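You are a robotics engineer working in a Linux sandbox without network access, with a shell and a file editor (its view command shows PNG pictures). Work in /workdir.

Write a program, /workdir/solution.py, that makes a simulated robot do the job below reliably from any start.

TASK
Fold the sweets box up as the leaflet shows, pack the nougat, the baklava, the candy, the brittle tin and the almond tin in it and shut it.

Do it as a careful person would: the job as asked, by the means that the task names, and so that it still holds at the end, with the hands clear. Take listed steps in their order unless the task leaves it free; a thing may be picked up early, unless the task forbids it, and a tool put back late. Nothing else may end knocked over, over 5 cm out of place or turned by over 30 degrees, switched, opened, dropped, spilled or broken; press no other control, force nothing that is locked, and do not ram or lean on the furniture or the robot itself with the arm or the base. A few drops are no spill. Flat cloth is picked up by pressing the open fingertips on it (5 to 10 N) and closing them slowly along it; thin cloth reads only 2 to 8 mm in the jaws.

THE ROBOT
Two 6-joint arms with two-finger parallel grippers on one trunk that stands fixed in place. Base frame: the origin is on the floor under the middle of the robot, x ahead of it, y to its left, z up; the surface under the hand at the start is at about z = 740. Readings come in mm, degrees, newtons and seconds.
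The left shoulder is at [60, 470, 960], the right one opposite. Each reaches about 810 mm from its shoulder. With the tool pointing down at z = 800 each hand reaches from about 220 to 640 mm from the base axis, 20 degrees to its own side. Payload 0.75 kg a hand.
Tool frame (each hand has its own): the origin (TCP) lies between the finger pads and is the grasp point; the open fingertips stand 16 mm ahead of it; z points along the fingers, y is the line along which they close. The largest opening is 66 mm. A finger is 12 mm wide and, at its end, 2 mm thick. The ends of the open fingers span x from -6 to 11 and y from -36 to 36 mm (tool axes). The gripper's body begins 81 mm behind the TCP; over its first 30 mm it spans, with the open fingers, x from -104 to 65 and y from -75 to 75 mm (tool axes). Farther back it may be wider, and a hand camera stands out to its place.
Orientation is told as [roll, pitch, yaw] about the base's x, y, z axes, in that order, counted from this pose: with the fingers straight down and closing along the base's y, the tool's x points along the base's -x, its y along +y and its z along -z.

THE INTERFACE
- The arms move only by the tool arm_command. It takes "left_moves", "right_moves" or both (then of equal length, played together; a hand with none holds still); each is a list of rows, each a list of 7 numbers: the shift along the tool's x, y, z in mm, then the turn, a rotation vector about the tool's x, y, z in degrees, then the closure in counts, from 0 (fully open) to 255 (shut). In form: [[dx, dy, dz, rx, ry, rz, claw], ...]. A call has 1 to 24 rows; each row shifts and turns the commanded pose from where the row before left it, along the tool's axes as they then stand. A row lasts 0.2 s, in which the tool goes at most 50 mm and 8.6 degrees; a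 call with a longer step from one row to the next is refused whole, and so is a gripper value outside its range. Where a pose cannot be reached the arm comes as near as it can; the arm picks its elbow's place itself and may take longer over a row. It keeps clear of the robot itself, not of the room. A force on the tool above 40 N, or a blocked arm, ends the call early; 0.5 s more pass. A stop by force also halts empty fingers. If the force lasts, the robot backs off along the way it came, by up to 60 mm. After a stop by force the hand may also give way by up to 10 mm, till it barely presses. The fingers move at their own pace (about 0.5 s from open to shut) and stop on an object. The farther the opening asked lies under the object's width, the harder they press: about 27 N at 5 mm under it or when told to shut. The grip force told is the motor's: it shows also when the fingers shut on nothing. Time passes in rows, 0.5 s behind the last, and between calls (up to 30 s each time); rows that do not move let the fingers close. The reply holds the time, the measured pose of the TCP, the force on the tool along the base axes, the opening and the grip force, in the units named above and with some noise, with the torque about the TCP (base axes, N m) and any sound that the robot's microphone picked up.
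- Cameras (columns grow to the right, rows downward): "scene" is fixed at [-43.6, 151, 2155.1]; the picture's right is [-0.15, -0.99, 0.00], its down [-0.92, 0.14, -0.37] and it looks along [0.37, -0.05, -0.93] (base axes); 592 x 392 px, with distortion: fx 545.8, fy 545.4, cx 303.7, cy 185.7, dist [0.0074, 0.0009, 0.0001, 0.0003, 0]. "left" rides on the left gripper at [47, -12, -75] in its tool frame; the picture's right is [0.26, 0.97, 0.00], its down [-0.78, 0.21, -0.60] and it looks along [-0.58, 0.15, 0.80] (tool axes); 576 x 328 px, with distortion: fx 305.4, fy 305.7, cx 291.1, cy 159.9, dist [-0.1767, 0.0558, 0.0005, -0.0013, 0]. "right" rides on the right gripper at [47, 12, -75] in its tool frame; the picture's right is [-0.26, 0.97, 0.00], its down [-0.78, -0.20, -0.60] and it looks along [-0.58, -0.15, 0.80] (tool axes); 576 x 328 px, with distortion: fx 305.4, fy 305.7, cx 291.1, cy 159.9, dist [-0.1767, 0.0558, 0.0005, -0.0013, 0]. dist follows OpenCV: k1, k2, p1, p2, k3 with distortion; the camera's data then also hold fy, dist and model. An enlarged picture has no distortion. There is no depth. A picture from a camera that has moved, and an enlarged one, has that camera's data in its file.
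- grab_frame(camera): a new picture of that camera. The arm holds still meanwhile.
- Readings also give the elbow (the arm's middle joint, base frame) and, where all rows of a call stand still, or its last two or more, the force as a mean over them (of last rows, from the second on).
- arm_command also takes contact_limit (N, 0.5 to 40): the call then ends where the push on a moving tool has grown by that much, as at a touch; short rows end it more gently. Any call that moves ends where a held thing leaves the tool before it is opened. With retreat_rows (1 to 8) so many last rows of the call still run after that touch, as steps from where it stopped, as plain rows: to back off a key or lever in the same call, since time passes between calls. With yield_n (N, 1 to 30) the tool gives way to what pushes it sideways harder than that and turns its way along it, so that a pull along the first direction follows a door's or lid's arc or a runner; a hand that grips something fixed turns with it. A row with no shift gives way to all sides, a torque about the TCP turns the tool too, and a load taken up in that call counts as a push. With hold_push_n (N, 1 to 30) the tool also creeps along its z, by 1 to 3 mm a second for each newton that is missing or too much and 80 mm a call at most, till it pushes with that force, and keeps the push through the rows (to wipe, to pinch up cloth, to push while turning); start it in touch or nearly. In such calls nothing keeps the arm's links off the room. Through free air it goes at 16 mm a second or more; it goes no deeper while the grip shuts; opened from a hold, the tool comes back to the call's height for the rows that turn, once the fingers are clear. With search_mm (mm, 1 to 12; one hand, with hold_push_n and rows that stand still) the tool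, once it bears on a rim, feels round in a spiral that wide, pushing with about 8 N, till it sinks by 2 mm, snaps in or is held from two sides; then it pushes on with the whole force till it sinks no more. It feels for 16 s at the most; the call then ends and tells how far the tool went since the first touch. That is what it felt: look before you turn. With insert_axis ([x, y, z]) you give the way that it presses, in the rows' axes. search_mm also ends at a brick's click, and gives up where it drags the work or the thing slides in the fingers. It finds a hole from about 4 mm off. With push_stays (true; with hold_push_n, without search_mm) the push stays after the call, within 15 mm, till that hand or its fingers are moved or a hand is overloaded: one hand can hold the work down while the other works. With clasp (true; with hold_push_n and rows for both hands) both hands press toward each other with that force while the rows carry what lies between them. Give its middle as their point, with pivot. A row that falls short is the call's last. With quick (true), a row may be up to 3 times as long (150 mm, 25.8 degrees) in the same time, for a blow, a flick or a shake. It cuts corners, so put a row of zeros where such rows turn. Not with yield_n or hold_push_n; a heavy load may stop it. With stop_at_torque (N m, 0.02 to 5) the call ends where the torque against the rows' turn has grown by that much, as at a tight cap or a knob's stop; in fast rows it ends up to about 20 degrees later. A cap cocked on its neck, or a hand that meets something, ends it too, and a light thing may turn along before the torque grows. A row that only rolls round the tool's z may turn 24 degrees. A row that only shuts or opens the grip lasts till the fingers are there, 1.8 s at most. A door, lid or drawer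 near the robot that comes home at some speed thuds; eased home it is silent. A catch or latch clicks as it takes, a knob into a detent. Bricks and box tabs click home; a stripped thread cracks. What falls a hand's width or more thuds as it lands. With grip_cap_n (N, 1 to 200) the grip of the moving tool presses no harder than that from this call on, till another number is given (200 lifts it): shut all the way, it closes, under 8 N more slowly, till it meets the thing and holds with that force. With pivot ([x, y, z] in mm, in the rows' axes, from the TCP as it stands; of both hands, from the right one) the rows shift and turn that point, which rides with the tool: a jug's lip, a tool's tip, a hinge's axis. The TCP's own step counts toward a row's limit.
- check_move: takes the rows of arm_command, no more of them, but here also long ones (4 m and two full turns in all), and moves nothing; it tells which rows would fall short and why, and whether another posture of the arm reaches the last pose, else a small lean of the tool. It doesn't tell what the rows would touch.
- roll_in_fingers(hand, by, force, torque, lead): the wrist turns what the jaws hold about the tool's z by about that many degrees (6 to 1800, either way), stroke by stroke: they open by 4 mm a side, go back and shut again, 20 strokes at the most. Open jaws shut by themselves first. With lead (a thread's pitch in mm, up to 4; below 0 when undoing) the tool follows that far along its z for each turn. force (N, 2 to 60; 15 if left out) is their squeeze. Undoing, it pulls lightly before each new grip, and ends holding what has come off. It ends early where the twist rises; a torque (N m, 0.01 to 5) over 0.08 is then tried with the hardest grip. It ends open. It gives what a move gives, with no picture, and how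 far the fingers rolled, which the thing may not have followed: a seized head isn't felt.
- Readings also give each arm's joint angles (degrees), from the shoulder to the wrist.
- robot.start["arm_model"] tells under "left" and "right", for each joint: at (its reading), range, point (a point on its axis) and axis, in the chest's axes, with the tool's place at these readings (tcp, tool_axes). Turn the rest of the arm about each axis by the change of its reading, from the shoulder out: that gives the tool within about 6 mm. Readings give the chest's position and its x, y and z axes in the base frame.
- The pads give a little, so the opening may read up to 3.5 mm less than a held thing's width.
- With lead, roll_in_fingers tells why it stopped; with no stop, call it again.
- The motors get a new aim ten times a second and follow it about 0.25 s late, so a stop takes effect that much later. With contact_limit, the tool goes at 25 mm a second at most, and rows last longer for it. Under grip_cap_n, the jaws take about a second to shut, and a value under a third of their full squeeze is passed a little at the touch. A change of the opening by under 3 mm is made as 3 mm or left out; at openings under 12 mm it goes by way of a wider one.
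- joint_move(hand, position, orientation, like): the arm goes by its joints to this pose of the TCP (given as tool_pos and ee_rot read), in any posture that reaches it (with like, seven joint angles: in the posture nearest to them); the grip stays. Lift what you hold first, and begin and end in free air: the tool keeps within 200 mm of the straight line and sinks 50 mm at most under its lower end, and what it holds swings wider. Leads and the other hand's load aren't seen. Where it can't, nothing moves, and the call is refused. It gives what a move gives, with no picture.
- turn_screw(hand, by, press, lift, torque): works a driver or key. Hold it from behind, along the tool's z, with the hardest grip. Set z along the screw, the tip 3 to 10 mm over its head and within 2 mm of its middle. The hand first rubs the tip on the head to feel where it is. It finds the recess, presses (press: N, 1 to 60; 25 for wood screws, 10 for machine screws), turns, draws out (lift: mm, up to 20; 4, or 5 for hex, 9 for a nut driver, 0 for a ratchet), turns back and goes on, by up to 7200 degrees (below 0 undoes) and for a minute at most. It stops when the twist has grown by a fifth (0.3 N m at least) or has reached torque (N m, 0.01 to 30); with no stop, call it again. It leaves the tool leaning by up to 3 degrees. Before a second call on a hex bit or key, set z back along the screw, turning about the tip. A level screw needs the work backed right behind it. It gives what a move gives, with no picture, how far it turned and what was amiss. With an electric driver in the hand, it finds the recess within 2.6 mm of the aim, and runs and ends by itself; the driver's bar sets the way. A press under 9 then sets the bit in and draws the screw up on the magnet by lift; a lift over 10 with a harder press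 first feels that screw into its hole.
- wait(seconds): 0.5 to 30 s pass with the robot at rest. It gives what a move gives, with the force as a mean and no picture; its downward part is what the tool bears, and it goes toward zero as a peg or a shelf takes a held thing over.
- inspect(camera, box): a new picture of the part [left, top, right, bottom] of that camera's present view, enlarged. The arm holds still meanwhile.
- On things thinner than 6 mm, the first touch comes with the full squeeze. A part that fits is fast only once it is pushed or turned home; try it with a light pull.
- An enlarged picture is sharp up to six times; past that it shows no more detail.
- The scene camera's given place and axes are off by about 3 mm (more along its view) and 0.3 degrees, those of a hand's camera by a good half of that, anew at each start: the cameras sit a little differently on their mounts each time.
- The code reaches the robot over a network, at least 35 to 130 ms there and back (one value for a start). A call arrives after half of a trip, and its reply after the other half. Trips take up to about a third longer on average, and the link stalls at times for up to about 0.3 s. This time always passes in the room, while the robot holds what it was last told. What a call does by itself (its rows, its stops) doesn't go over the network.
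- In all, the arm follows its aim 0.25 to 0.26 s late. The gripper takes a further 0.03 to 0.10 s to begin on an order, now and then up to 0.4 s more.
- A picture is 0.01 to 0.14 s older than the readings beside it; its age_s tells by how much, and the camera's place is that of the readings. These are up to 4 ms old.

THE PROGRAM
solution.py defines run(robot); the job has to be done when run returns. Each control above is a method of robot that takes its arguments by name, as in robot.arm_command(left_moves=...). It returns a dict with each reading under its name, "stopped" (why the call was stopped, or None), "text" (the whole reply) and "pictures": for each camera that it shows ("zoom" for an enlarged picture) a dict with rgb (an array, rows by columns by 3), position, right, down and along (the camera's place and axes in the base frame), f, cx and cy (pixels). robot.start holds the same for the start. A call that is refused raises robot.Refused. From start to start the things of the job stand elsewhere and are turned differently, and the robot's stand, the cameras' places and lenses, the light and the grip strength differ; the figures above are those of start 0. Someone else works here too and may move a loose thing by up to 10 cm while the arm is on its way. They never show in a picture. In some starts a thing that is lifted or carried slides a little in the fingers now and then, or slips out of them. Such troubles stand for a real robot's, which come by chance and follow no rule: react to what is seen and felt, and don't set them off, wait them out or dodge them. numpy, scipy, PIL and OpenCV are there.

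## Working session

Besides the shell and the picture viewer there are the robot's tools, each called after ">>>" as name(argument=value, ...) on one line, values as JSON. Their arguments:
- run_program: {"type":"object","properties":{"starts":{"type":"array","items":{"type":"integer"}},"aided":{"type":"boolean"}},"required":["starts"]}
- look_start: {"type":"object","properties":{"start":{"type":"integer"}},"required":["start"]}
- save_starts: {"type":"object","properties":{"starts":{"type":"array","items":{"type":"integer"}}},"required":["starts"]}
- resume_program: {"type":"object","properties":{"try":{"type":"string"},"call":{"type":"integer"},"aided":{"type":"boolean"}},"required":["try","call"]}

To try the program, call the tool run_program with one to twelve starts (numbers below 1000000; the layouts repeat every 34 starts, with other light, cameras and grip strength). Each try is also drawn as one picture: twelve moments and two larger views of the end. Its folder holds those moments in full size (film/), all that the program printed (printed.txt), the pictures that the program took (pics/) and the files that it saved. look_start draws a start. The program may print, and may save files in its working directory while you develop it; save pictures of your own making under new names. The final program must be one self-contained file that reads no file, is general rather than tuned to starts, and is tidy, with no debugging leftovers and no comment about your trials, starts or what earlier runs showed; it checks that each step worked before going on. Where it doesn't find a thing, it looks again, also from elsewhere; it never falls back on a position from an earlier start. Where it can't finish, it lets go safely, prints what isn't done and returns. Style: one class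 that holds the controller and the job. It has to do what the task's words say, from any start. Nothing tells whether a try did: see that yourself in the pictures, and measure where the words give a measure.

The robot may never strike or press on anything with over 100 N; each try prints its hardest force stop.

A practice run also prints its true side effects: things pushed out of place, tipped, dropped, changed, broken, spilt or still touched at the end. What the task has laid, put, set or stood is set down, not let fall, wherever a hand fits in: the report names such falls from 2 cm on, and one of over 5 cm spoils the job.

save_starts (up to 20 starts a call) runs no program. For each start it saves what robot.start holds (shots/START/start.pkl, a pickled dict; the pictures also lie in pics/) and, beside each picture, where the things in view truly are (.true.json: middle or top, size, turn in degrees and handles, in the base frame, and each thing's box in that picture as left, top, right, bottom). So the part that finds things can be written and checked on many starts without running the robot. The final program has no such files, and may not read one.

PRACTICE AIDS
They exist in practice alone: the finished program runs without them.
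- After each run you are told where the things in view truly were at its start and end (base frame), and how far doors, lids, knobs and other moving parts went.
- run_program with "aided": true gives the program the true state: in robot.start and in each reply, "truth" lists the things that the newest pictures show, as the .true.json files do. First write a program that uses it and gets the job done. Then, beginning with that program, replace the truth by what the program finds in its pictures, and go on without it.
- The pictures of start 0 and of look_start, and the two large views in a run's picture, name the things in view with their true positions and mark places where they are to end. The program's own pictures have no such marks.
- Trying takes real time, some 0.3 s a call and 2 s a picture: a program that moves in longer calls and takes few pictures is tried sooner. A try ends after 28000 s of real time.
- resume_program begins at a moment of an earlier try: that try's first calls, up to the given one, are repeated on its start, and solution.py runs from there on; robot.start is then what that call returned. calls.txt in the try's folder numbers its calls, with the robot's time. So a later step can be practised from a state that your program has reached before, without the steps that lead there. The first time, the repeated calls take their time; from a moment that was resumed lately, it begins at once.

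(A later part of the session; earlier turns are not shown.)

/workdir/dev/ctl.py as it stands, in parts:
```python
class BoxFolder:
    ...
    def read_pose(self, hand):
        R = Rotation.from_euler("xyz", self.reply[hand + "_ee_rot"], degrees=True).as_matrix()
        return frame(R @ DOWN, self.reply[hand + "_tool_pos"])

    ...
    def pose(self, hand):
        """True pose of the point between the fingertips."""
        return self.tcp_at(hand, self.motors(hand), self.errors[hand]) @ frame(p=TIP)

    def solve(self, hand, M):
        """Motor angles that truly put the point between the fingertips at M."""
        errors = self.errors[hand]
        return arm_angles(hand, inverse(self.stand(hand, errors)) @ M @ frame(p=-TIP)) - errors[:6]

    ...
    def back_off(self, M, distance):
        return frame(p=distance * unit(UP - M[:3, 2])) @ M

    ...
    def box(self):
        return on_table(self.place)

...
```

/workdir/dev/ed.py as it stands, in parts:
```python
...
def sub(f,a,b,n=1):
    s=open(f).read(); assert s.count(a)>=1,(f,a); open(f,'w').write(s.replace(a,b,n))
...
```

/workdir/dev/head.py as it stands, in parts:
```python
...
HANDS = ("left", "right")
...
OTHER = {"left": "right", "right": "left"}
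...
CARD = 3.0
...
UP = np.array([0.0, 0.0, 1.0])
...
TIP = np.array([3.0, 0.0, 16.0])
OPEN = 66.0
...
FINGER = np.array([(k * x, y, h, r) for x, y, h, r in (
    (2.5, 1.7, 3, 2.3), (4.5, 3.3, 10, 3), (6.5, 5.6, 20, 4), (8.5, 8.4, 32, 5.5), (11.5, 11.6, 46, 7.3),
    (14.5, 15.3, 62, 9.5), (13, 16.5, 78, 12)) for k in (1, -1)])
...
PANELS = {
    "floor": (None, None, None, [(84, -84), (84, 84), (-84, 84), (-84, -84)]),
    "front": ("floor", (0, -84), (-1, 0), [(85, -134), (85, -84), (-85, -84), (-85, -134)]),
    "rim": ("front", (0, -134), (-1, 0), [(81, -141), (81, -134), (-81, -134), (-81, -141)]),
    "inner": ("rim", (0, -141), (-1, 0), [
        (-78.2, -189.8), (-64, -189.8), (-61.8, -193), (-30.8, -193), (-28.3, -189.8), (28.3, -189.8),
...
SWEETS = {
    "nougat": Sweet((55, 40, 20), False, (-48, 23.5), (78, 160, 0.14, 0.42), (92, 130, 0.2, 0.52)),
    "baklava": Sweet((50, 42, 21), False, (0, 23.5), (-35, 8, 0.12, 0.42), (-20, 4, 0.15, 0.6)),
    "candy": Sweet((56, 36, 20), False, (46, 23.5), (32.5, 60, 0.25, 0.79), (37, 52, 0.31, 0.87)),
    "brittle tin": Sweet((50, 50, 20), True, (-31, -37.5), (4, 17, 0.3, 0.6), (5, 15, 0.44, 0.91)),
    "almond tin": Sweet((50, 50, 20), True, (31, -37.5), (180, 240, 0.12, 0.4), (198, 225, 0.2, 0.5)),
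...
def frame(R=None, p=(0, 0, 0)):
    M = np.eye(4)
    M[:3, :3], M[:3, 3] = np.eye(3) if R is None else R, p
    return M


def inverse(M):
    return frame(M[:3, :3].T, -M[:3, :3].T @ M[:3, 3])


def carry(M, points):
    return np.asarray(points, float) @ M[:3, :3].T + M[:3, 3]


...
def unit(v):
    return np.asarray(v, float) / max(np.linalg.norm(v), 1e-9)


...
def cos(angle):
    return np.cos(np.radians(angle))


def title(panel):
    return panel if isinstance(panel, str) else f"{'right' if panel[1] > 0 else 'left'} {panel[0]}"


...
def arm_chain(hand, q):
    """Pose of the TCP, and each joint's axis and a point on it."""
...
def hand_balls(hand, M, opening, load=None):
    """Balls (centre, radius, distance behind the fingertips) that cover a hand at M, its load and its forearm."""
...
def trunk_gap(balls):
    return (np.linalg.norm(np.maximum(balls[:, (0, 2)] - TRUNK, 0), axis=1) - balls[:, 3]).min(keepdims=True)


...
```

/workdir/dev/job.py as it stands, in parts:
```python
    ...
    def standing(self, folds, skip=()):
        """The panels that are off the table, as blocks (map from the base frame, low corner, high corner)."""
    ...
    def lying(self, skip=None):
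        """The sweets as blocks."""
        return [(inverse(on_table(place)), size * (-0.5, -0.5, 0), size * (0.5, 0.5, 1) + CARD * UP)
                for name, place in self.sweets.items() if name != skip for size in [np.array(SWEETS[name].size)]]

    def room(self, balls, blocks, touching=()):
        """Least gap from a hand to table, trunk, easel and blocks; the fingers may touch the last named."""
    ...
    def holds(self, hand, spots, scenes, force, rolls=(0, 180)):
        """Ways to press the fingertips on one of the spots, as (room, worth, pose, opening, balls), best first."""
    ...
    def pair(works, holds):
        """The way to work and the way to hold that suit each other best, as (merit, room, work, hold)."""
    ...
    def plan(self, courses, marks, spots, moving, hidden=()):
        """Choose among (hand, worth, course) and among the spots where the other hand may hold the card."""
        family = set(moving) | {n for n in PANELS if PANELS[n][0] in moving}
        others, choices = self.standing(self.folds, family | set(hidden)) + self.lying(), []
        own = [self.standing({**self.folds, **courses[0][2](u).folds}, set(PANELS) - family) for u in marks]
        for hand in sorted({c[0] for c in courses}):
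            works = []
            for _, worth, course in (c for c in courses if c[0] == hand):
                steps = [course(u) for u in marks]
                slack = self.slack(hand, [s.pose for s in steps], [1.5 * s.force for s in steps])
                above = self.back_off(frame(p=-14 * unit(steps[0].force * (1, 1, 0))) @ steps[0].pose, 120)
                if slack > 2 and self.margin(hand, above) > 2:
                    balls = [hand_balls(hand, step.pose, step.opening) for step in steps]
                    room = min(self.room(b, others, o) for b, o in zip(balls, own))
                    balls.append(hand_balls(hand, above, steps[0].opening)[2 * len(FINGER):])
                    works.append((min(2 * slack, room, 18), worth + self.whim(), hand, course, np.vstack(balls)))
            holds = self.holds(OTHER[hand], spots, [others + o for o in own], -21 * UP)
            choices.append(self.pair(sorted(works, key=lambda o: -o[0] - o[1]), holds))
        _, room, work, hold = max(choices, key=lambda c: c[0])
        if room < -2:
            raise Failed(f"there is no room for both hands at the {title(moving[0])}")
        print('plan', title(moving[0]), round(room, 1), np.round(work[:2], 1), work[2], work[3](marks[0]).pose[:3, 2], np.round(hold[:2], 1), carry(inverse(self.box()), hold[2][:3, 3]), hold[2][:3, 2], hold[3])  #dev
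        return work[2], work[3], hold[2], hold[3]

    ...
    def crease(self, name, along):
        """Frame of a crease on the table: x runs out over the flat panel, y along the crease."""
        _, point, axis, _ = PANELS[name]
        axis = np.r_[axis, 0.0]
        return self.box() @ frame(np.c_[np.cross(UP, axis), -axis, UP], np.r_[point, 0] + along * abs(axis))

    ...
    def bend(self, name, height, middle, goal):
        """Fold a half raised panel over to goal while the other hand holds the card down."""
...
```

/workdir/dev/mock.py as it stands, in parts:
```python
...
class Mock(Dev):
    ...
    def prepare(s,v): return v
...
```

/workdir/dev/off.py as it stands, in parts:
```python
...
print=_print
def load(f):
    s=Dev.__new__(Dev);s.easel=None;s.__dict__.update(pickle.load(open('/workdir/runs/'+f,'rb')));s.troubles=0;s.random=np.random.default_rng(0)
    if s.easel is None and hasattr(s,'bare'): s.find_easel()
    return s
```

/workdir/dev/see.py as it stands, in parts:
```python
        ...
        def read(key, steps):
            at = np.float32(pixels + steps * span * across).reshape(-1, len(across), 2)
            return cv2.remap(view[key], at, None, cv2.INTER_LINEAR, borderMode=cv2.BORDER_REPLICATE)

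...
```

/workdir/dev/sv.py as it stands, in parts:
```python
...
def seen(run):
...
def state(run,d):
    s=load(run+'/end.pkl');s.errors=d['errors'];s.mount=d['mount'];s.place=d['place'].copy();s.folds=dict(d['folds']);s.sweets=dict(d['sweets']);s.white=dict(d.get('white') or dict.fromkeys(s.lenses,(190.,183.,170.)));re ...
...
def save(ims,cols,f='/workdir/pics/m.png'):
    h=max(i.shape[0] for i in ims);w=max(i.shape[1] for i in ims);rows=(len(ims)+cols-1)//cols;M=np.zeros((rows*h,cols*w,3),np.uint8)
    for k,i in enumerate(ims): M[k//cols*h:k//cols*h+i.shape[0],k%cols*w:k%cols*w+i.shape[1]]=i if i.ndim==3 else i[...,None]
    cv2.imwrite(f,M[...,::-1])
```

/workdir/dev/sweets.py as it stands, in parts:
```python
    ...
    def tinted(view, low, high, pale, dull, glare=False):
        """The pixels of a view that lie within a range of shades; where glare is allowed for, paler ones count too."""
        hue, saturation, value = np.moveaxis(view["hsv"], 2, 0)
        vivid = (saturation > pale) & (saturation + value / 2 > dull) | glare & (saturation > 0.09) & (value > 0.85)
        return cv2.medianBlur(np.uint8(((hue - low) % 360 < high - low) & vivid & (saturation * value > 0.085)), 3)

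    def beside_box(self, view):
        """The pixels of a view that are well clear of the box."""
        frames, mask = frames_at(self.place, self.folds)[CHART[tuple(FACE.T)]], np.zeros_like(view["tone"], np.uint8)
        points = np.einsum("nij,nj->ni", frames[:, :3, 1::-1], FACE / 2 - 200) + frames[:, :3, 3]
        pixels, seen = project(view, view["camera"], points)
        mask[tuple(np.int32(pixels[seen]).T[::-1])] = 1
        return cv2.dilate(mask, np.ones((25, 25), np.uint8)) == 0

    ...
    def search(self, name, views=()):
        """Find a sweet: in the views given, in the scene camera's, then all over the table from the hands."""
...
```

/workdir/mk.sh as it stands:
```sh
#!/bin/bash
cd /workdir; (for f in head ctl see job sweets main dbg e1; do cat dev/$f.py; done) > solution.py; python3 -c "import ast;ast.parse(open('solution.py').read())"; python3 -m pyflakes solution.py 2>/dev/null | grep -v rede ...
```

```bash
cd /workdir; for r in 49 53; do echo == $r; grep -E 'candy' runs/060_start$r/o.txt | sed -E 's/ +/ /g; s/\[ /[/g; s/\. / /g; s/\.\]/]/g' | cut -c1-150; done; cat dev/sv.py dev/off.py dev/tc.py
```

```text
== 49
found candy scene [454.8 499.1 108.4] 1.5
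869 SWEET candy [456.6 496.9 108.3] 0.6 true [452.0, 498.0, 750.0, 109.0, 0]
transfer candy 16.2 [0 0 -1] [0 0 -1]
872 SWEET candy [456.2 497.2 109 ] 0.8 true [452.0, 498.0, 750.0, 109.0, 0]
881 SWEET candy 29.0 [345.1 27.2 91.5] 0.9 true [342.0, 28.0, 777.0, 92.0, 0]
889 SWEET candy [336.6 22.1 79 ] 4.9 true [339.0, 26.0, 753.0, 93.0, 0]
Trouble: the candy is nowhere to be seen
929 SWEET candy [331 27.9 89.8] 7.7 true [339.0, 26.0, 753.0, 93.0, 0]
found candy left [342.5 24.9 89.4] 0.9
942 SWEET candy [341.3 25 89.4] 1.2 true [339.0, 26.0, 753.0, 93.0, 0]
1052 SWEET candy [342.8 25.2 91.9] 0.4 true [340.0, 27.0, 753.0, 93.0, 0]
== 53
found candy scene [437.3 391.6 65.2] 1.4
848 SWEET candy [435.7 387.1 70.6] 0.4 true [433.0, 388.0, 750.0, 71.0, 0]
transfer candy 16.2 [0 0 -1] [0 0 -1]
851 SWEET candy [435.6 387.3 71.3] 0.4 true [433.0, 388.0, 750.0, 71.0, 0]
860 SWEET candy 29.0 [344.2 28.2 90.1] 0.9 true [342.0, 28.0, 778.0, 90.0, 0]
868 SWEET candy [331.8 31.1 89.1] 7.9 true [343.0, 27.0, 753.0, 91.0, 0]
Trouble: the candy is nowhere to be seen
908 SWEET candy [340.7 29.3 -0.3] 3.6 true [343.0, 27.0, 753.0, 91.0, 0]
found candy left [345.1 27.4 89.6] 0.8
921 SWEET candy [340.8 27.5 82 ] 2.1 true [343.0, 27.0, 753.0, 91.0, 0]
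1025 SWEET candy [335.2 33.4 97.7] 7.0 true [343.0, 27.0, 753.0, 91.0, 0]
Trouble: the candy is nowhere to be seen
1065 SWEET candy [335.5 29.3 -2.2] 5.9 true [343.0, 27.0, 753.0, 91.0, 0]
Trouble: the candy is nowhere to be seen
1105 SWEET candy [342.7 26.9 90.7] 1.2 true [343.0, 27.0, 753.0, 91.0, 0]
# offline: the pictures of seen.pkl with their truth
exec(open('/workdir/dev/off.py').read())
import glob
def seen(run):
    fh=open(f'/workdir/runs/{run}/seen.pkl','rb');out=[]
    log=pickle.load(open(f'/workdir/runs/{run}/log.pkl','rb'))
    while True:
        try: d=pickle.load(fh)
        except EOFError: break
        for v in d['views']: v['rgb']=cv2.imdecode(v['rgb'],-1)
        out.append(d)
    W=[d['white'] for d in out if d['kind']=='box' and 'white' in d]
    for d in out:
        if W and run<'055': d['white']=W[0]
    return out
def state(run,d):
    s=load(run+'/end.pkl');s.errors=d['errors'];s.mount=d['mount'];s.place=d['place'].copy();s.folds=dict(d['folds']);s.sweets=dict(d['sweets']);s.white=dict(d.get('white') or dict.fromkeys(s.lenses,(190.,183.,170.)));return s
def draw(s,v,folds=None,scale=1,col=(255,0,0),im=None):
    im=cv2.resize(v['rgb'],None,fx=scale,fy=scale,interpolation=cv2.INTER_CUBIC) if im is None else im;C=s.camera(v)
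    for n,F in panel_frames(folds or s.folds).items():
        o=np.array(PANELS[n][3],float);px=project(v,C,carry(s.box()@F,np.c_[o,0*o[:,0]+3]))[0]
        cv2.polylines(im,[np.int32(((px+.5)*scale-.5)*16)],True,col,1,cv2.LINE_AA,4)
    return im
def save(ims,cols,f='/workdir/pics/m.png'):
    h=max(i.shape[0] for i in ims);w=max(i.shape[1] for i in ims);rows=(len(ims)+cols-1)//cols;M=np.zeros((rows*h,cols*w,3),np.uint8)
    for k,i in enumerate(ims): M[k//cols*h:k//cols*h+i.shape[0],k%cols*w:k%cols*w+i.shape[1]]=i if i.ndim==3 else i[...,None]
    cv2.imwrite(f,M[...,::-1])
# offline: load a marked state without a robot
import sys,time
exec(open('/workdir/solution.py').read())
print=_print
def load(f):
    s=Dev.__new__(Dev);s.easel=None;s.__dict__.update(pickle.load(open('/workdir/runs/'+f,'rb')));s.troubles=0;s.random=np.random.default_rng(0)
    if s.easel is None and hasattr(s,'bare'): s.find_easel()
    return s
# tc.py RUN FROM TO : the calls with hand poses (box frame), forces and the truth
exec(open('/workdir/dev/off.py').read())
run,a,b=sys.argv[1],int(sys.argv[2]),int(sys.argv[3]);s=load(run+'/end.pkl');L=pickle.load(open(f'/workdir/runs/{run}/log.pkl','rb'));off=s.ncall-len(L)
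nm=lambda k:k if isinstance(k,str) else k[0].replace('front ','f').replace('back ','b')+'+-'[k[1]<0]
f=lambda v:' '.join('%.0f'%x for x in v)
for i in range(a,b+1):
    c,k,r,goal,place,folds=L[i-1-off]
    if 'left_tool_pos' not in r or c in('grab_frame','inspect'): continue
    s.reply=r;s.place=place;o=f"{i} {c[:4]}"
    for h in HANDS:
        if h+'_moves' in k or c!='arm_command' or len(sys.argv)>4:
            M=inverse(s.box())@s.pose(h);o+=f" {h[0].upper()}{len(k.get(h+'_moves',[]))} [{f(M[:3,3])}] z[{f(10*M[:3,2])}] F[{f(s.box()[:3,:3].T@r[h+'_contact_force'])}] w{r[h+'_gripper_width']:.0f}"
    T={t['name']:t for t in r.get('truth') or []};B=T.get('sweets box')
    if B: o+=f" | {f(B['centre'])} {B['yaw']:.0f} t{B.get('tilt')}"
    o+=' '+' '.join(f"{nm(SHORT[n[11:]])}={t['now']:.0f}" for n,t in T.items() if 'now' in t and abs(t['now']-folds[SHORT[n[11:]]])>4)
    o+=' '+' '.join(f"{n[:4]}[{f(t['centre'])} y{t['yaw']:.0f} t{t['tilt']}]" for n,t in T.items() if n in os.environ.get('N',''))
    print(o,(r['stopped'] or '')[:60],r.get('heard') or '')
```

```bash
cd /workdir; cat > dev/oor.py <<'E'
exec(open('/workdir/dev/off.py').read())
for run in sys.argv[1:]:
    L=pickle.load(open(f'/workdir/runs/{run}/log.pkl','rb'))
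    for i,(c,k,r,goal,place,folds) in enumerate(L):
        if 'out of reach' in r['text']:
            print(run,i+1,c,[(a,len(b)) for a,b in k.items() if 'moves' in a],[l[:330] for l in r['text'].split('\n') if 'out of reach' in l], r['left_joint angles'], r['right_joint angles'])
E
python3 dev/oor.py 060_start17 060_start20 060_start21 060_start52; python3 dev/tc.py 060_start21 612 640 all | cut -c1-200
```

```text
060_start17 659 arm_command [('right_moves', 5)] ["right hand out of reach, approached as far as the arm can: row 5 (row 5: the arm would meet the robot's body; short by 6.0 mm and 0.0 degrees)"] [33.1, 34.1, 0.0, 104.1, 18.0, 40.0, 82.4] [74.8, 48.7, 0.0, 74.5, -40.6, 25.2, 5.3]
060_start20 370 arm_command [('left_moves', 18)] ['left hand out of reach, approached as far as the arm can: row 14 (row 14: the arm would meet the other arm; short by 17.0 mm and 3.0 degrees)'] [74.2, 41.3, 0.0, 44.8, -30.6, 60.1, 140.9] [42.2, 39.5, 0.0, 85.7, -3.4, 51.7, 39.1]
060_start21 623 arm_command [('right_moves', 1)] ["right hand out of reach, approached as far as the arm can: row 1 (row 1: the arm would meet the robot's body; short by 5.0 mm and 1.0 degrees)"] [32.0, 35.5, 0.0, 101.3, 18.9, 42.4, 89.4] [73.6, 50.6, 0.0, 72.0, -39.2, 27.8, 9.8]
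060_start21 649 arm_command [('right_moves', 1)] ["right hand out of reach, approached as far as the arm can: row 1 (row 1: the arm would meet the robot's body; short by 6.0 mm and 1.0 degrees)"] [31.9, 35.5, 0.0, 101.3, 18.9, 42.7, 89.0] [73.6, 50.6, 0.0, 71.9, -39.2, 28.0, 9.6]
060_start21 676 arm_command [('right_moves', 1)] ["right hand out of reach, approached as far as the arm can: row 1 (row 1: the arm would meet the robot's body; short by 9.0 mm and 1.0 degrees)"] [32.0, 35.4, 0.0, 101.5, 18.6, 42.5, 89.4] [73.7, 50.4, 0.0, 72.2, -40.0, 28.0, 10.2]
060_start21 700 arm_command [('right_moves', 1)] ["right hand out of reach, approached as far as the arm can: row 1 (row 1: the arm would meet the robot's body; short by 9.0 mm and 1.0 degrees)"] [32.1, 35.3, 0.0, 101.7, 18.9, 42.4, 89.3] [74.0, 50.2, 0.0, 71.5, -38.6, 28.0, 8.6]
060_start21 702 arm_command [('right_moves', 8)] ["right hand out of reach, approached as far as the arm can: row 2 (row 2: the arm would meet the robot's body; short by 9.0 mm and 0.0 degrees)"] [32.1, 35.4, 0.0, 101.7, 18.9, 42.4, 89.3] [73.8, 49.1, 0.0, 73.7, -39.3, 27.5, 10.2]
060_start21 704 arm_command [('right_moves', 7)] ["right hand out of reach, approached as far as the arm can: row 1 (row 1: the arm would meet the robot's body; short by 16.0 mm and 0.0 degrees)"] [32.1, 35.4, 0.0, 101.7, 18.8, 42.4, 89.3] [73.8, 49.1, 0.0, 73.8, -39.4, 27.5, 10.2]
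060_start21 706 arm_command [('right_moves', 7)] ["right hand out of reach, approached as far as the arm can: row 1 (row 1: the arm would meet the robot's body; short by 15.0 mm and 0.0 degrees)"] [32.1, 35.4, 0.0, 101.7, 18.8, 42.4, 89.3] [73.8, 49.0, 0.0, 73.8, -39.4, 27.5, 10.2]
060_start52 514 arm_command [('left_moves', 4)] ["left hand out of reach, approached as far as the arm can: row 1 (row 1: the arm would meet the robot's body; short by 8.0 mm and 0.0 degrees)"] [73.6, 49.1, 0.0, 73.9, -37.0, 24.1, 5.1] [26.5, 40.7, 0.0, 98.7, 50.1, 48.3, 59.8]
060_start52 540 arm_command [('left_moves', 1)] ["left hand out of reach, approached as far as the arm can: row 1 (row 1: the arm would meet the robot's body; short by 6.0 mm and 1.0 degrees)"] [73.7, 48.8, 0.0, 73.8, -36.3, 24.4, 4.7] [26.5, 40.8, 0.0, 98.4, 49.8, 48.6, 60.0]
060_start52 566 arm_command [('left_moves', 1)] ["left hand out of reach, approached as far as the arm can: row 1 (row 1: the arm would meet the robot's body; short by 6.0 mm and 1.0 degrees)"] [73.6, 48.8, 0.0, 74.1, -36.7, 24.0, 5.2] [26.7, 40.9, 0.0, 98.2, 49.7, 48.4, 60.4]
613 arm_ L0 [39 357 231] z[-1 -4 -9] F[-1 -0 -1] w66 R15 [-135 183 131] z[4 5 -8] F[-1 -5 1] w36 | 395 -72 741 -2 t0    
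614 arm_ L24 [6 279 91] z[-1 -2 -10] F[0 -0 1] w66 R0 [-135 184 132] z[4 5 -8] F[-1 -4 1] w36 | 395 -72 741 -2 t0    
615 arm_ L1 [5 278 68] z[-1 -2 -10] F[1 -0 1] w66 R0 [-135 184 132] z[4 5 -8] F[-1 -3 1] w36 | 395 -72 741 -2 t0    
616 arm_ L5 [6 268 10] z[-1 -3 -10] F[-2 2 1] w66 R0 [-135 184 132] z[4 5 -8] F[-1 -2 -0] w36 | 395 -72 741 -2 t0    
617 arm_ L1 [4 269 10] z[-1 -2 -10] F[0 -0 -1] w66 R0 [-135 185 132] z[4 5 -8] F[0 -3 1] w36 | 395 -72 741 -2 t0    
618 arm_ L4 [5 268 4] z[-1 -2 -10] F[0 -1 8] w66 R0 [-135 185 132] z[4 5 -8] F[-1 -3 1] w36 | 395 -72 742 -2 t0    
619 arm_ L3 [5 268 4] z[-1 -3 -10] F[5 -1 18] w66 R0 [-134 185 132] z[4 5 -8] F[-0 -2 1] w36 | 395 -72 742 -2 t0    
620 arm_ L0 [5 268 4] z[-1 -3 -10] F[4 -2 19] w66 R5 [-111 208 43] z[4 5 -8] F[-1 -5 2] w36 | 395 -72 742 -2 t0    
621 arm_ L0 [5 268 4] z[-1 -3 -10] F[5 -2 19] w66 R1 [-110 207 42] z[4 5 -8] F[2 2 2] w36 | 395 -72 742 -2 t0    
622 arm_ L0 [5 268 4] z[-1 -3 -10] F[5 -2 18] w66 R1 [-110 207 42] z[4 5 -8] F[3 4 5] w36 | 395 -72 742 -2 t0    
623 arm_ L0 [5 268 4] z[-1 -3 -10] F[5 -2 18] w66 R1 [-110 206 41] z[4 5 -8] F[2 1 3] w36 | 395 -72 742 -2 t0    
624 arm_ L0 [5 268 4] z[-1 -3 -10] F[5 -2 19] w66 R3 [-110 205 41] z[4 5 -8] F[1 -0 1] w66 | 395 -72 742 -2 t0    
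625 arm_ L0 [5 269 4] z[-1 -3 -10] F[5 -1 18] w66 R7 [-137 184 97] z[4 5 -8] F[0 5 -2] w66 | 395 -72 742 -2 t0    
626 arm_ L3 [5 268 4] z[-1 -3 -10] F[0 0 2] w66 R0 [-138 184 97] z[4 5 -8] F[2 4 -1] w66 | 395 -72 742 -2 t0    
627 arm_ L7 [8 277 79] z[-1 -3 -10] F[1 -1 -3] w66 R0 [-138 184 97] z[4 5 -8] F[1 4 -1] w66 | 395 -72 742 -2 t0    
628 arm_ L0 [9 277 80] z[-1 -3 -10] F[1 0 -2] w66 R12 [-75 -152 267] z[0 1 -10] F[2 3 1] w66 | 395 -72 742 -2 t0    
629 arm_ L0 [9 277 81] z[-1 -3 -10] F[1 -2 -2] w66 R2 [-77 -151 258] z[0 1 -10] F[1 2 1] w66 | 395 -72 742 -2 t0    
630 arm_ L20 [-84 239 274] z[0 -1 -10] F[0 0 -2] w66 R0 [-77 -152 258] z[0 1 -10] F[1 1 0] w66 | 395 -72 742 -2 t0    
631 arm_ L2 [-84 241 262] z[0 -1 -10] F[3 -2 1] w66 R0 [-77 -152 258] z[0 1 -10] F[2 1 0] w66 | 395 -72 742 -2 t0    
632 join L0 [-87 244 265] z[0 -1 -10] F[-2 2 -1] w66 R0 [-77 -152 258] z[0 1 -10] F[1 1 0] w66 | 395 -72 742 -2 t0    
633 join L0 [-87 244 265] z[0 -1 -10] F[-2 3 -1] w66 R0 [-80 -156 260] z[-0 1 -10] F[-3 -3 -1] w66 | 395 -72 742 -2 t0    
636 arm_ L8 [38 356 229] z[-1 -4 -9] F[-3 2 -0] w66 R8 [50 -257 230] z[-2 3 -9] F[-4 -1 -2] w66 | 395 -72 742 -2 t0    
639 arm_ L0 [39 356 230] z[-1 -4 -9] F[-2 1 -2] w66 R15 [-144 183 124] z[4 5 -8] F[-2 -5 0] w36 | 395 -72 742 -2 t0    
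640 arm_ L24 [8 277 91] z[-1 -3 -10] F[-0 0 0] w66 R0 [-145 185 125] z[4 5 -8] F[-1 -3 1] w36 | 395 -72 742 -2 t0    
```

```bash
cd /workdir; cat > dev/t2.py <<'E'
exec(open('/workdir/dev/sv.py').read())
ims=[]
for run,calls in (('060_start53',(868,908,921,1025,1065,1105)),('060_start49',(889,929,942))):
    for d in seen(run):
        if d['kind']=='sweet' and d['call'] in calls:
            s=state(run,d);v=s.prepare(d['views'][0]);m=s.tinted(v,*SWEETS['candy'].shades,s.beside_box(v))
            im=v['rgb'].copy();c,_=cv2.findContours(m,cv2.RETR_LIST,cv2.CHAIN_APPROX_NONE);cv2.drawContours(im,c,-1,(255,0,0),1);ims.append(im)
save(ims,3)
E
python3 dev/t2.py
```

```text
(no output)
```

View /workdir/pics/m.png

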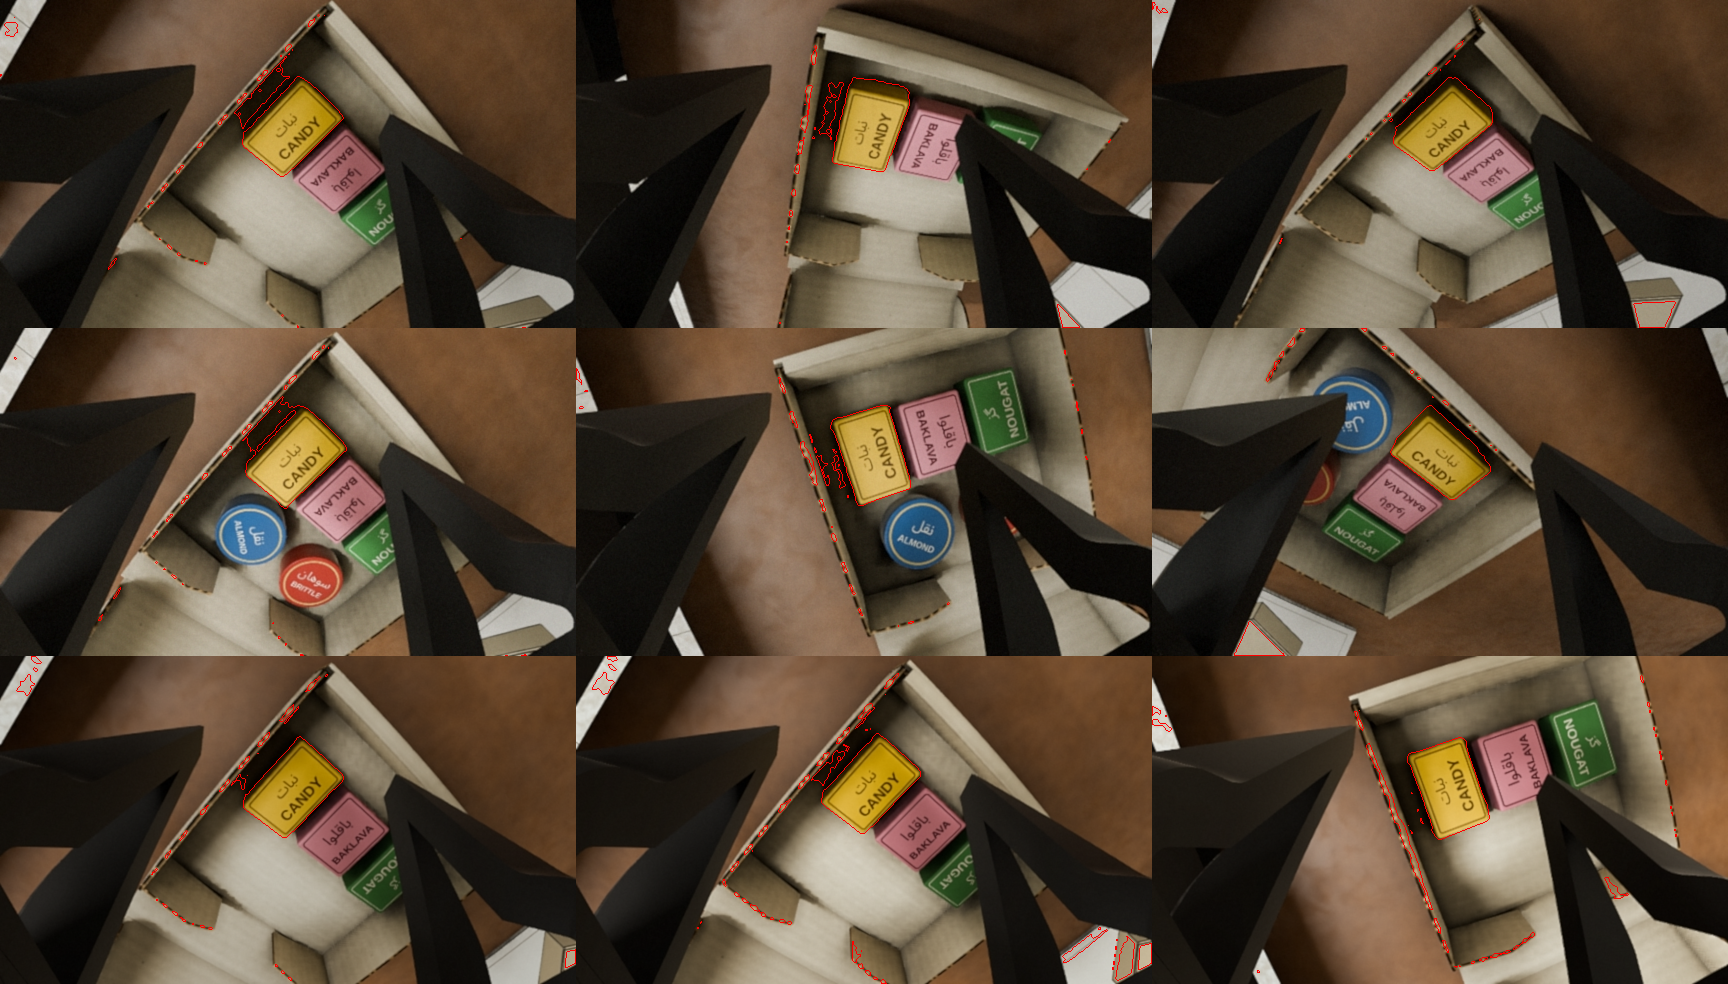

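```bash
cd /workdir; cat > dev/t3.py <<'E'
exec(open('/workdir/dev/off.py').read())
import glob
# trunk gap of commanded poses near refusals and the least one that passed
for run in sorted(glob.glob('/workdir/runs/060_*'))+sorted(glob.glob('/workdir/runs/059_*')):
    L=pickle.load(open(f'{run}/log.pkl','rb'));s=load(run[14:]+'/end.pkl');out=[]
    for i,(c,k,r,goal,place,folds) in enumerate(L):
        if c!='arm_command': continue
        s.reply=r
        for h in HANDS:
            if h+'_moves' in k:
                g=trunk_gap(hand_balls(h,s.read_pose(h)@frame(p=TIP),OPEN))[0];t=trunk_gap(hand_balls(h,s.pose(h),OPEN))[0]
                out.append((round(g,1),round(t,1),i+1,h[0],"body" in r['text']))
    print(run[14:],[o for o in sorted(out) if not o[4]][:2],[o for o in sorted(out) if o[4]][:3])
E
python3 dev/t3.py | sed 's/np.float64//g'; grep -E 'SEE|calibrated' runs/060_start20/o.txt | sed -E 's/ +/ /g; s/\[ /[/g; s/\. / /g; s/\.\]/]/g' | cut -c1-80 | awk 'NR%4==1'
```

```text
060_start16 [((-2.6), (-1.7), 674, 'r', False), ((0.1), (1.5), 675, 'r', False)] []
060_start17 [((-9.1), (-10.4), 660, 'r', False), ((-5.0), (-3.3), 683, 'r', False)] [((-9.9), (-11.2), 659, 'r', True)]
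060_start20 [((-7.7), (-0.9), 603, 'r', False), ((-5.5), (0.8), 601, 'r', False)] []
060_start21 [((-2.9), (-8.3), 699, 'r', False), ((-1.7), (-8.4), 729, 'r', False)] [((0.7), (-7.9), 702, 'r', True), ((0.7), (-7.9), 704, 'r', True), ((0.7), (-7.9), 706, 'r', True)]
060_start22 [((0.2), (7.4), 202, 'l', False), ((1.0), (8.1), 201, 'l', False)] []
060_start45 [((2.1), (-2.0), 564, 'r', False), ((2.7), (0.0), 565, 'r', False)] []
060_start48 [((10.6), (3.2), 508, 'l', False), ((10.6), (4.5), 511, 'l', False)] []
060_start49 [((6.1), (13.2), 151, 'r', False), ((6.4), (13.5), 149, 'r', False)] []
060_start52 [((-3.7), (-7.7), 539, 'l', False), ((-3.1), (-7.1), 565, 'l', False)] [((-3.3), (-7.3), 540, 'l', True), ((-2.8), (-6.8), 566, 'l', True), ((-1.5), (-5.5), 514, 'l', True)]
060_start53 [((1.0), (-5.3), 547, 'l', False), ((1.0), (-5.3), 549, 'l', False)] []
059_start10 [((10.2), (4.5), 641, 'r', False), ((14.9), (8.7), 643, 'r', False)] []
059_start11 [((0.2), (-2.4), 648, 'r', False), ((1.6), (-1.8), 647, 'r', False)] []
059_start12 [((1.2), (-4.6), 630, 'r', False), ((6.2), (0.4), 634, 'r', False)] []
059_start13 [((1.6), (0.0), 737, 'r', False), ((3.7), (1.9), 738, 'r', False)] []
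059_start35 [((-3.9), (8.3), 640, 'r', False), ((0.6), (12.6), 641, 'r', False)] []
059_start36 [((-5.0), (-0.6), 623, 'r', False), ((-0.7), (4.0), 624, 'r', False)] []
059_start40 [((12.1), (9.4), 182, 'l', False), ((12.2), (9.6), 183, 'l', False)] []
059_start7 [((6.6), (6.1), 743, 'r', False), ((8.5), (8.0), 746, 'r', False)] []
059_start8 [((-0.2), (-3.8), 595, 'r', False), ((5.0), (1.5), 598, 'r', False)] []
059_start9 [((15.2), (17.3), 357, 'l', False), ((16.1), (18.2), 356, 'l', False)] []
calibrated sllllllsrrrrrrs 0.34 [434.7 -56.6 26.9]
92 SEE [410.6 -73.7 2.2] err [-8.1 1.5 -0 ] 
200 SEE [399.8 -75.9 0.4] err [-8.1 1.7 0 ] side-=18(20)
335 SEE [398 -76.6 -0.2] err [-7.7 0.9 0.1] fear-=84(83)
488 SEE [397.2 -76.9 0.6] err [-8.5 1 -0.2] wing+=7(6)
591 SEE [398 -75.5 -0.9] err [-8.7 1.2 -0.1] side-=85(89)
707 SEE [397.6 -78.3 -0.8] err [-8.5 0.9 -0.1] back=28(28) bear-=85(85)
813 SEE [390.7 -10.1 -1.4] err [-8.3 1.7 -0.2] bear-=89(84)
933 SEE [390.9 -10 -1.4] err [-8.1 1.7 -0.2] front=93(90) rim=18(78) inner=129(1
981 SEE [391 -10.1 -1.4] err [-8.1 1.6 -0.2] rim=20(78) inner=133(101) fear-=85(
```

```bash
cd /workdir; cat > dev/e.py <<'E'
exec(open('/workdir/dev/ed.py').read())
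sub('job','''                slack = self.slack(hand, [s.pose for s in steps], [1.5 * s.force for s in steps])
                above = self.back_off(frame(p=-14 * unit(steps[0].force * (1, 1, 0))) @ steps[0].pose, 120)
''','''                wide = frame(p=-13 * unit(steps[0].force * (1, 1, 0))) @ steps[0].pose
                slack = self.slack(hand, [s.pose for s in steps], [1.5 * s.force for s in steps])
                slack, above = min(slack, self.slack(hand, [wide]) + 2), self.back_off(wide, 120)
''')
E
cat dev/ed.py; python3 dev/e.py; ./mk.sh
cat > dev/t4.py <<'E'
exec(open('/workdir/dev/off.py').read())
import glob
class Stop(Exception): pass
for run in sorted(glob.glob('/workdir/runs/060_*')):
    run=run[14:];L=pickle.load(open(f'/workdir/runs/{run}/log.pkl','rb'));s=load(run+'/end.pkl')
    lines=open(f'/workdir/runs/{run}/o.txt').read().split('\n')
    near=-1 if cos(s.place[2])>0 else 1
    for j,l in enumerate(lines):
        if l.startswith('plan '+title(('wing',near))):
            call=int(lines[j-1].split()[0]);c,k,r,goal,place,folds=L[call];s.place=place.copy();s.folds=dict(folds);s.reply=r;s.goal=goal
            s.sweets=load(run+'/step2.pkl').sweets
            def eng(hand,step,*a,**k):
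                wide=frame(p=-13*unit(step.force*(1,1,0)))@step.pose
                print('   gap',round(2*s.slack(hand,[wide]),1),'first',round(2*s.slack(hand,[step.pose]),1));raise Stop
            s.engage=eng;print(run,s.place,l[:70])
            try: s.bend(('wing',near),42,228,141)
            except Stop: pass
            except Failed as e: print(e)
            break
E
python3 dev/t4.py | cut -c1-130
```

```text
import re
def sub(f,a,b,n=1):
    s=open(f).read(); assert s.count(a)>=1,(f,a); open(f,'w').write(s.replace(a,b,n))
def between(f,a,b,new):
    s=open(f).read(); i=s.index(a); j=s.index(b,i); open(f,'w').write(s[:i]+new+s[j:])
060_start16 [404.6 -71.8   1.8] plan left wing 10.6 [10.6  2. ] right [ 0.3  0.5 -0.8] [13.5 -5.5] [  
plan left wing 10.6 [10.6  2. ] right [ 0.3  0.5 -0.8] [13.5 -5.5] [  3.9 269.    4.2] [-0.1 -0.2 -1. ] 66.0
   gap 0.9 first 10.9
060_start17 [397.9 -70.5   0.7] plan left wing 6.4 [6.4 4. ] right [ 0.4  0.5 -0.8] [13.5 -5.5] [  4. 
plan left wing 6.4 [6.4 4. ] right [ 0.4  0.5 -0.8] [13.5 -5.5] [  4.  268.9   4.2] [-0.1 -0.2 -1. ] 66.0
   gap -6.5 first 6.4
060_start20 [398.  -75.5  -0.9] plan left wing 8.5 [8.5 2. ] right [ 0.3  0.5 -0.8] [13.2 -5.5] [  4.1
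plan left wing 8.5 [8.5 2. ] right [ 0.3  0.5 -0.8] [13.2 -5.5] [  4.1 268.9   4.2] [-0.1 -0.2 -1. ] 66.0
   gap -4.8 first 8.5
060_start21 [396.5 -75.3  -1.8] plan left wing 8.0 [8. 4.] right [ 0.4  0.5 -0.8] [13.  -5.5] [  4.1 2
plan left wing 8.0 [8. 4.] right [ 0.4  0.5 -0.8] [13.  -5.5] [  4.1 268.9   4.2] [-0.1 -0.2 -1. ] 66.0
   gap 5.5 first 13.3
060_start22 [399.8 -73.6  -1.4] plan left wing 8.8 [8.8 4. ] right [ 0.4  0.5 -0.8] [13.1 -5.5] [  4.1
plan left wing 8.8 [8.8 4. ] right [ 0.4  0.5 -0.8] [13.1 -5.5] [  4.1 268.9   4.2] [-0.1 -0.2 -1. ] 66.0
   gap 11.6 first 11.5
060_start45 [396.8 -72.6  -0.4] plan left wing 10.8 [10.8  2. ] right [ 0.3  0.5 -0.8] [13.3 -5.5] [  
plan left wing 10.8 [10.8  2. ] right [ 0.3  0.5 -0.8] [13.3 -5.5] [  4.  268.9   4.2] [-0.1 -0.2 -1. ] 66.0
   gap 3.6 first 11.1
060_start48 [404.3  63.3 180. ] plan right wing 5.0 [5. 2.] left [ 0.3 -0.5 -0.8] [10.3 -4.5] [ -5.5 2
plan right wing 5.0 [5. 2.] left [ 0.3 -0.5 -0.8] [10.3 -4.5] [ -5.5 273.    3. ] [ 0.  0. -1.] 66.0
   gap 1.9 first 5.0
060_start49 [ 395.8   67.6 -177.4] plan right wing 9.1 [ 9.1 -2.8] left [ 0.1 -0.6 -0.8] [15.  -4.4] [ -4
plan right wing 9.1 [ 9.1 -2.8] left [ 0.1 -0.6 -0.8] [15.  -4.4] [ -4.3 224.1   4.9] [-0.1  0.4 -0.9] 66.0
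   gap 8.6 first 9.7
060_start52 [402.3  70.7 179.9] plan right wing 9.8 [9.8 4. ] left [ 0.4 -0.5 -0.8] [16.7 -5. ] [ -4.2
plan right wing 9.8 [9.8 4. ] left [ 0.4 -0.5 -0.8] [16.7 -5. ] [ -4.2 224.5   5.6] [-0.2  0.5 -0.8] 66.0
   gap 1.0 first 10.6
060_start53 [ 398.2   69.7 -177.3] plan right wing 6.6 [6.6 4. ] left [ 0.4 -0.5 -0.8] [14.6 -5. ] [ -4.4
plan right wing 6.6 [6.6 4. ] left [ 0.4 -0.5 -0.8] [14.6 -5. ] [ -4.4 224.5   5.6] [-0.2  0.5 -0.8] 66.0
   gap 7.5 first 13.6Traceback (most recent call last):
  File "/workdir/dev/e.py", line 2, in <module>
    sub('job','''                slack = self.slack(hand, [s.pose for s in steps], [1.5 * s.force for s in steps])
    ~~~^^^^^^^^^^^^^^^^^^^^^^^^^^^^^^^^^^^^^^^^^^^^^^^^^^^^^^^^^^^^^^^^^^^^^^^^^^^^^^^^^^^^^^^^^^^^^^^^^^^^^^^^^^^
                    above = self.back_off(frame(p=-14 * unit(steps[0].force * (1, 1, 0))) @ steps[0].pose, 120)
                    ^^^^^^^^^^^^^^^^^^^^^^^^^^^^^^^^^^^^^^^^^^^^^^^^^^^^^^^^^^^^^^^^^^^^^^^^^^^^^^^^^^^^^^^^^^^
    ...<2 lines>...
                    slack, above = min(slack, self.slack(hand, [wide]) + 2), self.back_off(wide, 120)
                    ^^^^^^^^^^^^^^^^^^^^^^^^^^^^^^^^^^^^^^^^^^^^^^^^^^^^^^^^^^^^^^^^^^^^^^^^^^^^^^^^^
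    ''')
    ^^^^
  File "<string>", line 3, in sub
FileNotFoundError: [Errno 2] No such file or directory: 'job'
```

```bash
cd /workdir; cat > dev/t5.py <<'E'
exec(open('/workdir/dev/off.py').read())
for run,call in (('060_start17',651),('060_start21',612),('060_start52',500)):
    L=pickle.load(open(f'/workdir/runs/{run}/log.pkl','rb'));s=load(run+'/end.pkl')
    near=-1 if cos(s.place[2])>0 else 1;name=('wing',near)
    c,k,r,goal,place,folds=L[call];s.place=place.copy();s.folds=dict(folds);s.reply=r;s.goal=goal;s.sweets=load(run+'/step2.pkl').sweets
    start=s.folds[name];marks=np.linspace(start,141,5);others=s.standing(s.folds,[name])+s.lying();own=[s.standing({**s.folds,name:u},set(PANELS)-{name}) for u in marks]
    C=inverse(s.box())@s.crease(name,228);spots=[(carry(C,(-d,a,CARD)).round(3),-d/12-abs(a)/25) for d in (85,110) for a in (-45,0,45)]
    H={h:s.holds(OTHER[h],spots,[others+o for o in own],-21*UP) for h in HANDS};out_=[]
    for hand,along,out,tilt,finger in product(HANDS,(-15,15),(5,12,20,28),(-40,-30,-15,0,15,30,40),(1,-1)):
        course=partial(s.bend_step,name,42,s.crease(name,228+along),out,tilt,finger);steps=[course(u) for u in marks]
        slack=s.slack(hand,[t.pose for t in steps],[1.5*t.force for t in steps])
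        if slack<0: continue
        wide=frame(p=-13*unit(steps[0].force*(1,1,0)))@steps[0].pose
        balls=[hand_balls(hand,t.pose,t.opening) for t in steps];room=min(s.room(b,others,o) for b,o in zip(balls,own))
        balls.append(hand_balls(hand,s.back_off(wide,120),steps[0].opening)[2*len(FINGER):])
        m=s.pair([(min(2*slack,room,18),out/4-abs(tilt)/10,np.vstack(balls))],H[hand])
        g=trunk_gap(hand_balls(hand,arm_chain(hand,s.solve(hand,wide))[0]@frame(p=TIP),OPEN))[0]
        out_.append((round(m[0],1),round(m[1],1),hand,along,out,tilt,finger,'slack',round(2*slack,1),'room',round(room,1),'wide gap',round(g,1)))
    print(run,s.place)
    for o in sorted(out_,reverse=True)[:9]: print('  ',*o)
E
python3 dev/t5.py
```

```text
060_start17 [397.9 -70.5   0.7]
   4.9 6.4 right -15 28 -30 1 slack 6.4 room 14.3 wide gap -6.5
   3.9 7.3 right -15 20 -30 1 slack 7.3 room 21.9 wide gap 0.2
   2.9 5.3 right -15 20 -30 -1 slack 5.3 room 5.8 wide gap -1.4
   1.9 7.3 right -15 12 -30 1 slack 7.3 room 26.9 wide gap 8.3
   1.8 8.9 right -15 5 -40 1 slack 9.0 room 14.8 wide gap 16.2
   0.1 7.3 right -15 5 -30 1 slack 7.3 room 28.9 wide gap 16.4
   -0.4 2.1 right 15 28 -40 1 slack 2.1 room 11.2 wide gap -2.7
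   -1.7 3.7 right -15 12 -40 1 slack 3.7 room 14.8 wide gap 9.0
   -1.9 2.6 right 15 20 -40 1 slack 2.6 room 10.9 wide gap 2.3
060_start21 [396.5 -75.3  -1.8]
   6.6 8.0 right -15 28 -30 1 slack 8.0 room 19.5 wide gap 5.5
   4.6 8.0 right -15 20 -30 1 slack 8.0 room 24.0 wide gap 11.4
   2.6 8.0 right -15 12 -30 1 slack 8.0 room 26.9 wide gap 18.9
   2.1 9.2 right -15 5 -40 1 slack 9.2 room 12.7 wide gap 26.5
   0.9 3.4 right 15 28 -40 1 slack 3.4 room 11.1 wide gap 11.3
   0.8 8.0 right -15 5 -30 1 slack 8.0 room 28.5 wide gap 26.9
   0.1 0.8 right -15 28 -40 1 slack 0.8 room 12.7 wide gap 11.5
   -0.9 4.6 left 15 28 40 1 slack 5.4 room 12.9 wide gap -7.7
   -1.1 4.2 right -15 12 -40 1 slack 4.2 room 12.7 wide gap 19.5
060_start52 [402.3  70.7 179.9]
   8.8 9.8 left -15 28 30 -1 slack 9.8 room 20.0 wide gap 1.0
   6.8 9.8 left -15 20 30 -1 slack 9.8 room 24.0 wide gap 8.3
   4.8 9.8 left -15 12 30 -1 slack 9.8 room 26.9 wide gap 16.9
   3.7 6.2 left -15 20 30 1 slack 6.9 room 6.2 wide gap 7.3
   3.1 9.8 left -15 5 30 -1 slack 9.8 room 28.9 wide gap 25.6
   1.4 8.5 left -15 5 40 -1 slack 8.5 room 13.1 wide gap 27.3
   -0.8 5.4 right 15 12 0 -1 slack 6.7 room 34.5 wide gap 12.4
   -1.0 1.4 left 15 28 40 -1 slack 1.4 room 11.2 wide gap 6.4
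   -1.3 5.2 left 15 12 40 -1 slack 5.2 room 10.5 wide gap 19.8
```

```bash
cd /workdir; cat > dev/t6.py <<'E'
import glob,re,collections,numpy as np
D=collections.defaultdict(list)
for run in sorted(glob.glob('/workdir/runs/060_*')+glob.glob('/workdir/runs/059_*')):
    x=yaw=None
    for l in open(run+'/o.txt'):
        m=re.search(r'SEE \[\s*(\S+)\s+(\S+)\s+([-\d.]+)',l)
        if m: x,yaw=float(m[1]),float(m[3])
        m=re.match(r'plan (\D+?) (-?[\d.]+) \[\s*(\S+)\s+([-\d.]+)',l) or re.match(r'pinch (\D+?) \(.*\) (-?[\d.]+)',l)
        if m:
            n=m[1]
            far=(n.startswith('right'))==(abs(yaw)<90)
            n=re.sub('left|right','far' if far else 'near',n)
            D[l[:4],n].append((x,float(m[2])))
for k,v in sorted(D.items()):
    v=np.array(v);print(k,len(v),'room min %.1f med %.1f'%(v[:,1].min(),np.median(v[:,1])),'slope %.2f'%np.polyfit(v[:,0],v[:,1],1)[0],'x %.0f..%.0f'%(v[:,0].min(),v[:,0].max()))
E
python3 dev/t6.py
```

```text
('pinc', 'far side') 38 room min 3.6 med 6.0 slope -0.33 x 395..408
('pinc', 'far wing') 36 room min 12.2 med 16.1 slope 0.08 x 392..409
('pinc', 'flap') 20 room min 16.5 med 16.6 slope -0.01 x 393..406
('pinc', 'inner') 20 room min 16.6 med 16.6 slope 0.00 x 395..408
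('pinc', 'near side') 27 room min 14.8 med 14.9 slope -0.09 x 393..407
('pinc', 'near wing') 21 room min 16.6 med 16.6 slope 0.00 x 395..406
('plan', 'back') 57 room min 7.4 med 14.0 slope 0.02 x 386..407
('plan', 'far back ear') 20 room min 9.8 med 14.9 slope 0.10 x 395..409
('plan', 'far front ear') 21 room min 9.2 med 13.5 slope 0.08 x 395..410
('plan', 'far side') 20 room min 16.3 med 17.6 slope 0.02 x 392..405
('plan', 'far wing') 22 room min 4.8 med 12.1 slope 0.06 x 393..406
('plan', 'flap') 23 room min 1.7 med 6.0 slope -0.09 x 395..408
('plan', 'front') 20 room min 16.5 med 18.0 slope 0.03 x 395..410
('plan', 'near back ear') 20 room min 4.9 med 7.2 slope 0.08 x 395..409
('plan', 'near front ear') 21 room min 5.1 med 9.3 slope -0.12 x 396..410
('plan', 'near side') 20 room min 12.0 med 17.9 slope 0.29 x 395..408
('plan', 'near wing') 35 room min 5.0 med 9.0 slope 0.02 x 394..406
```

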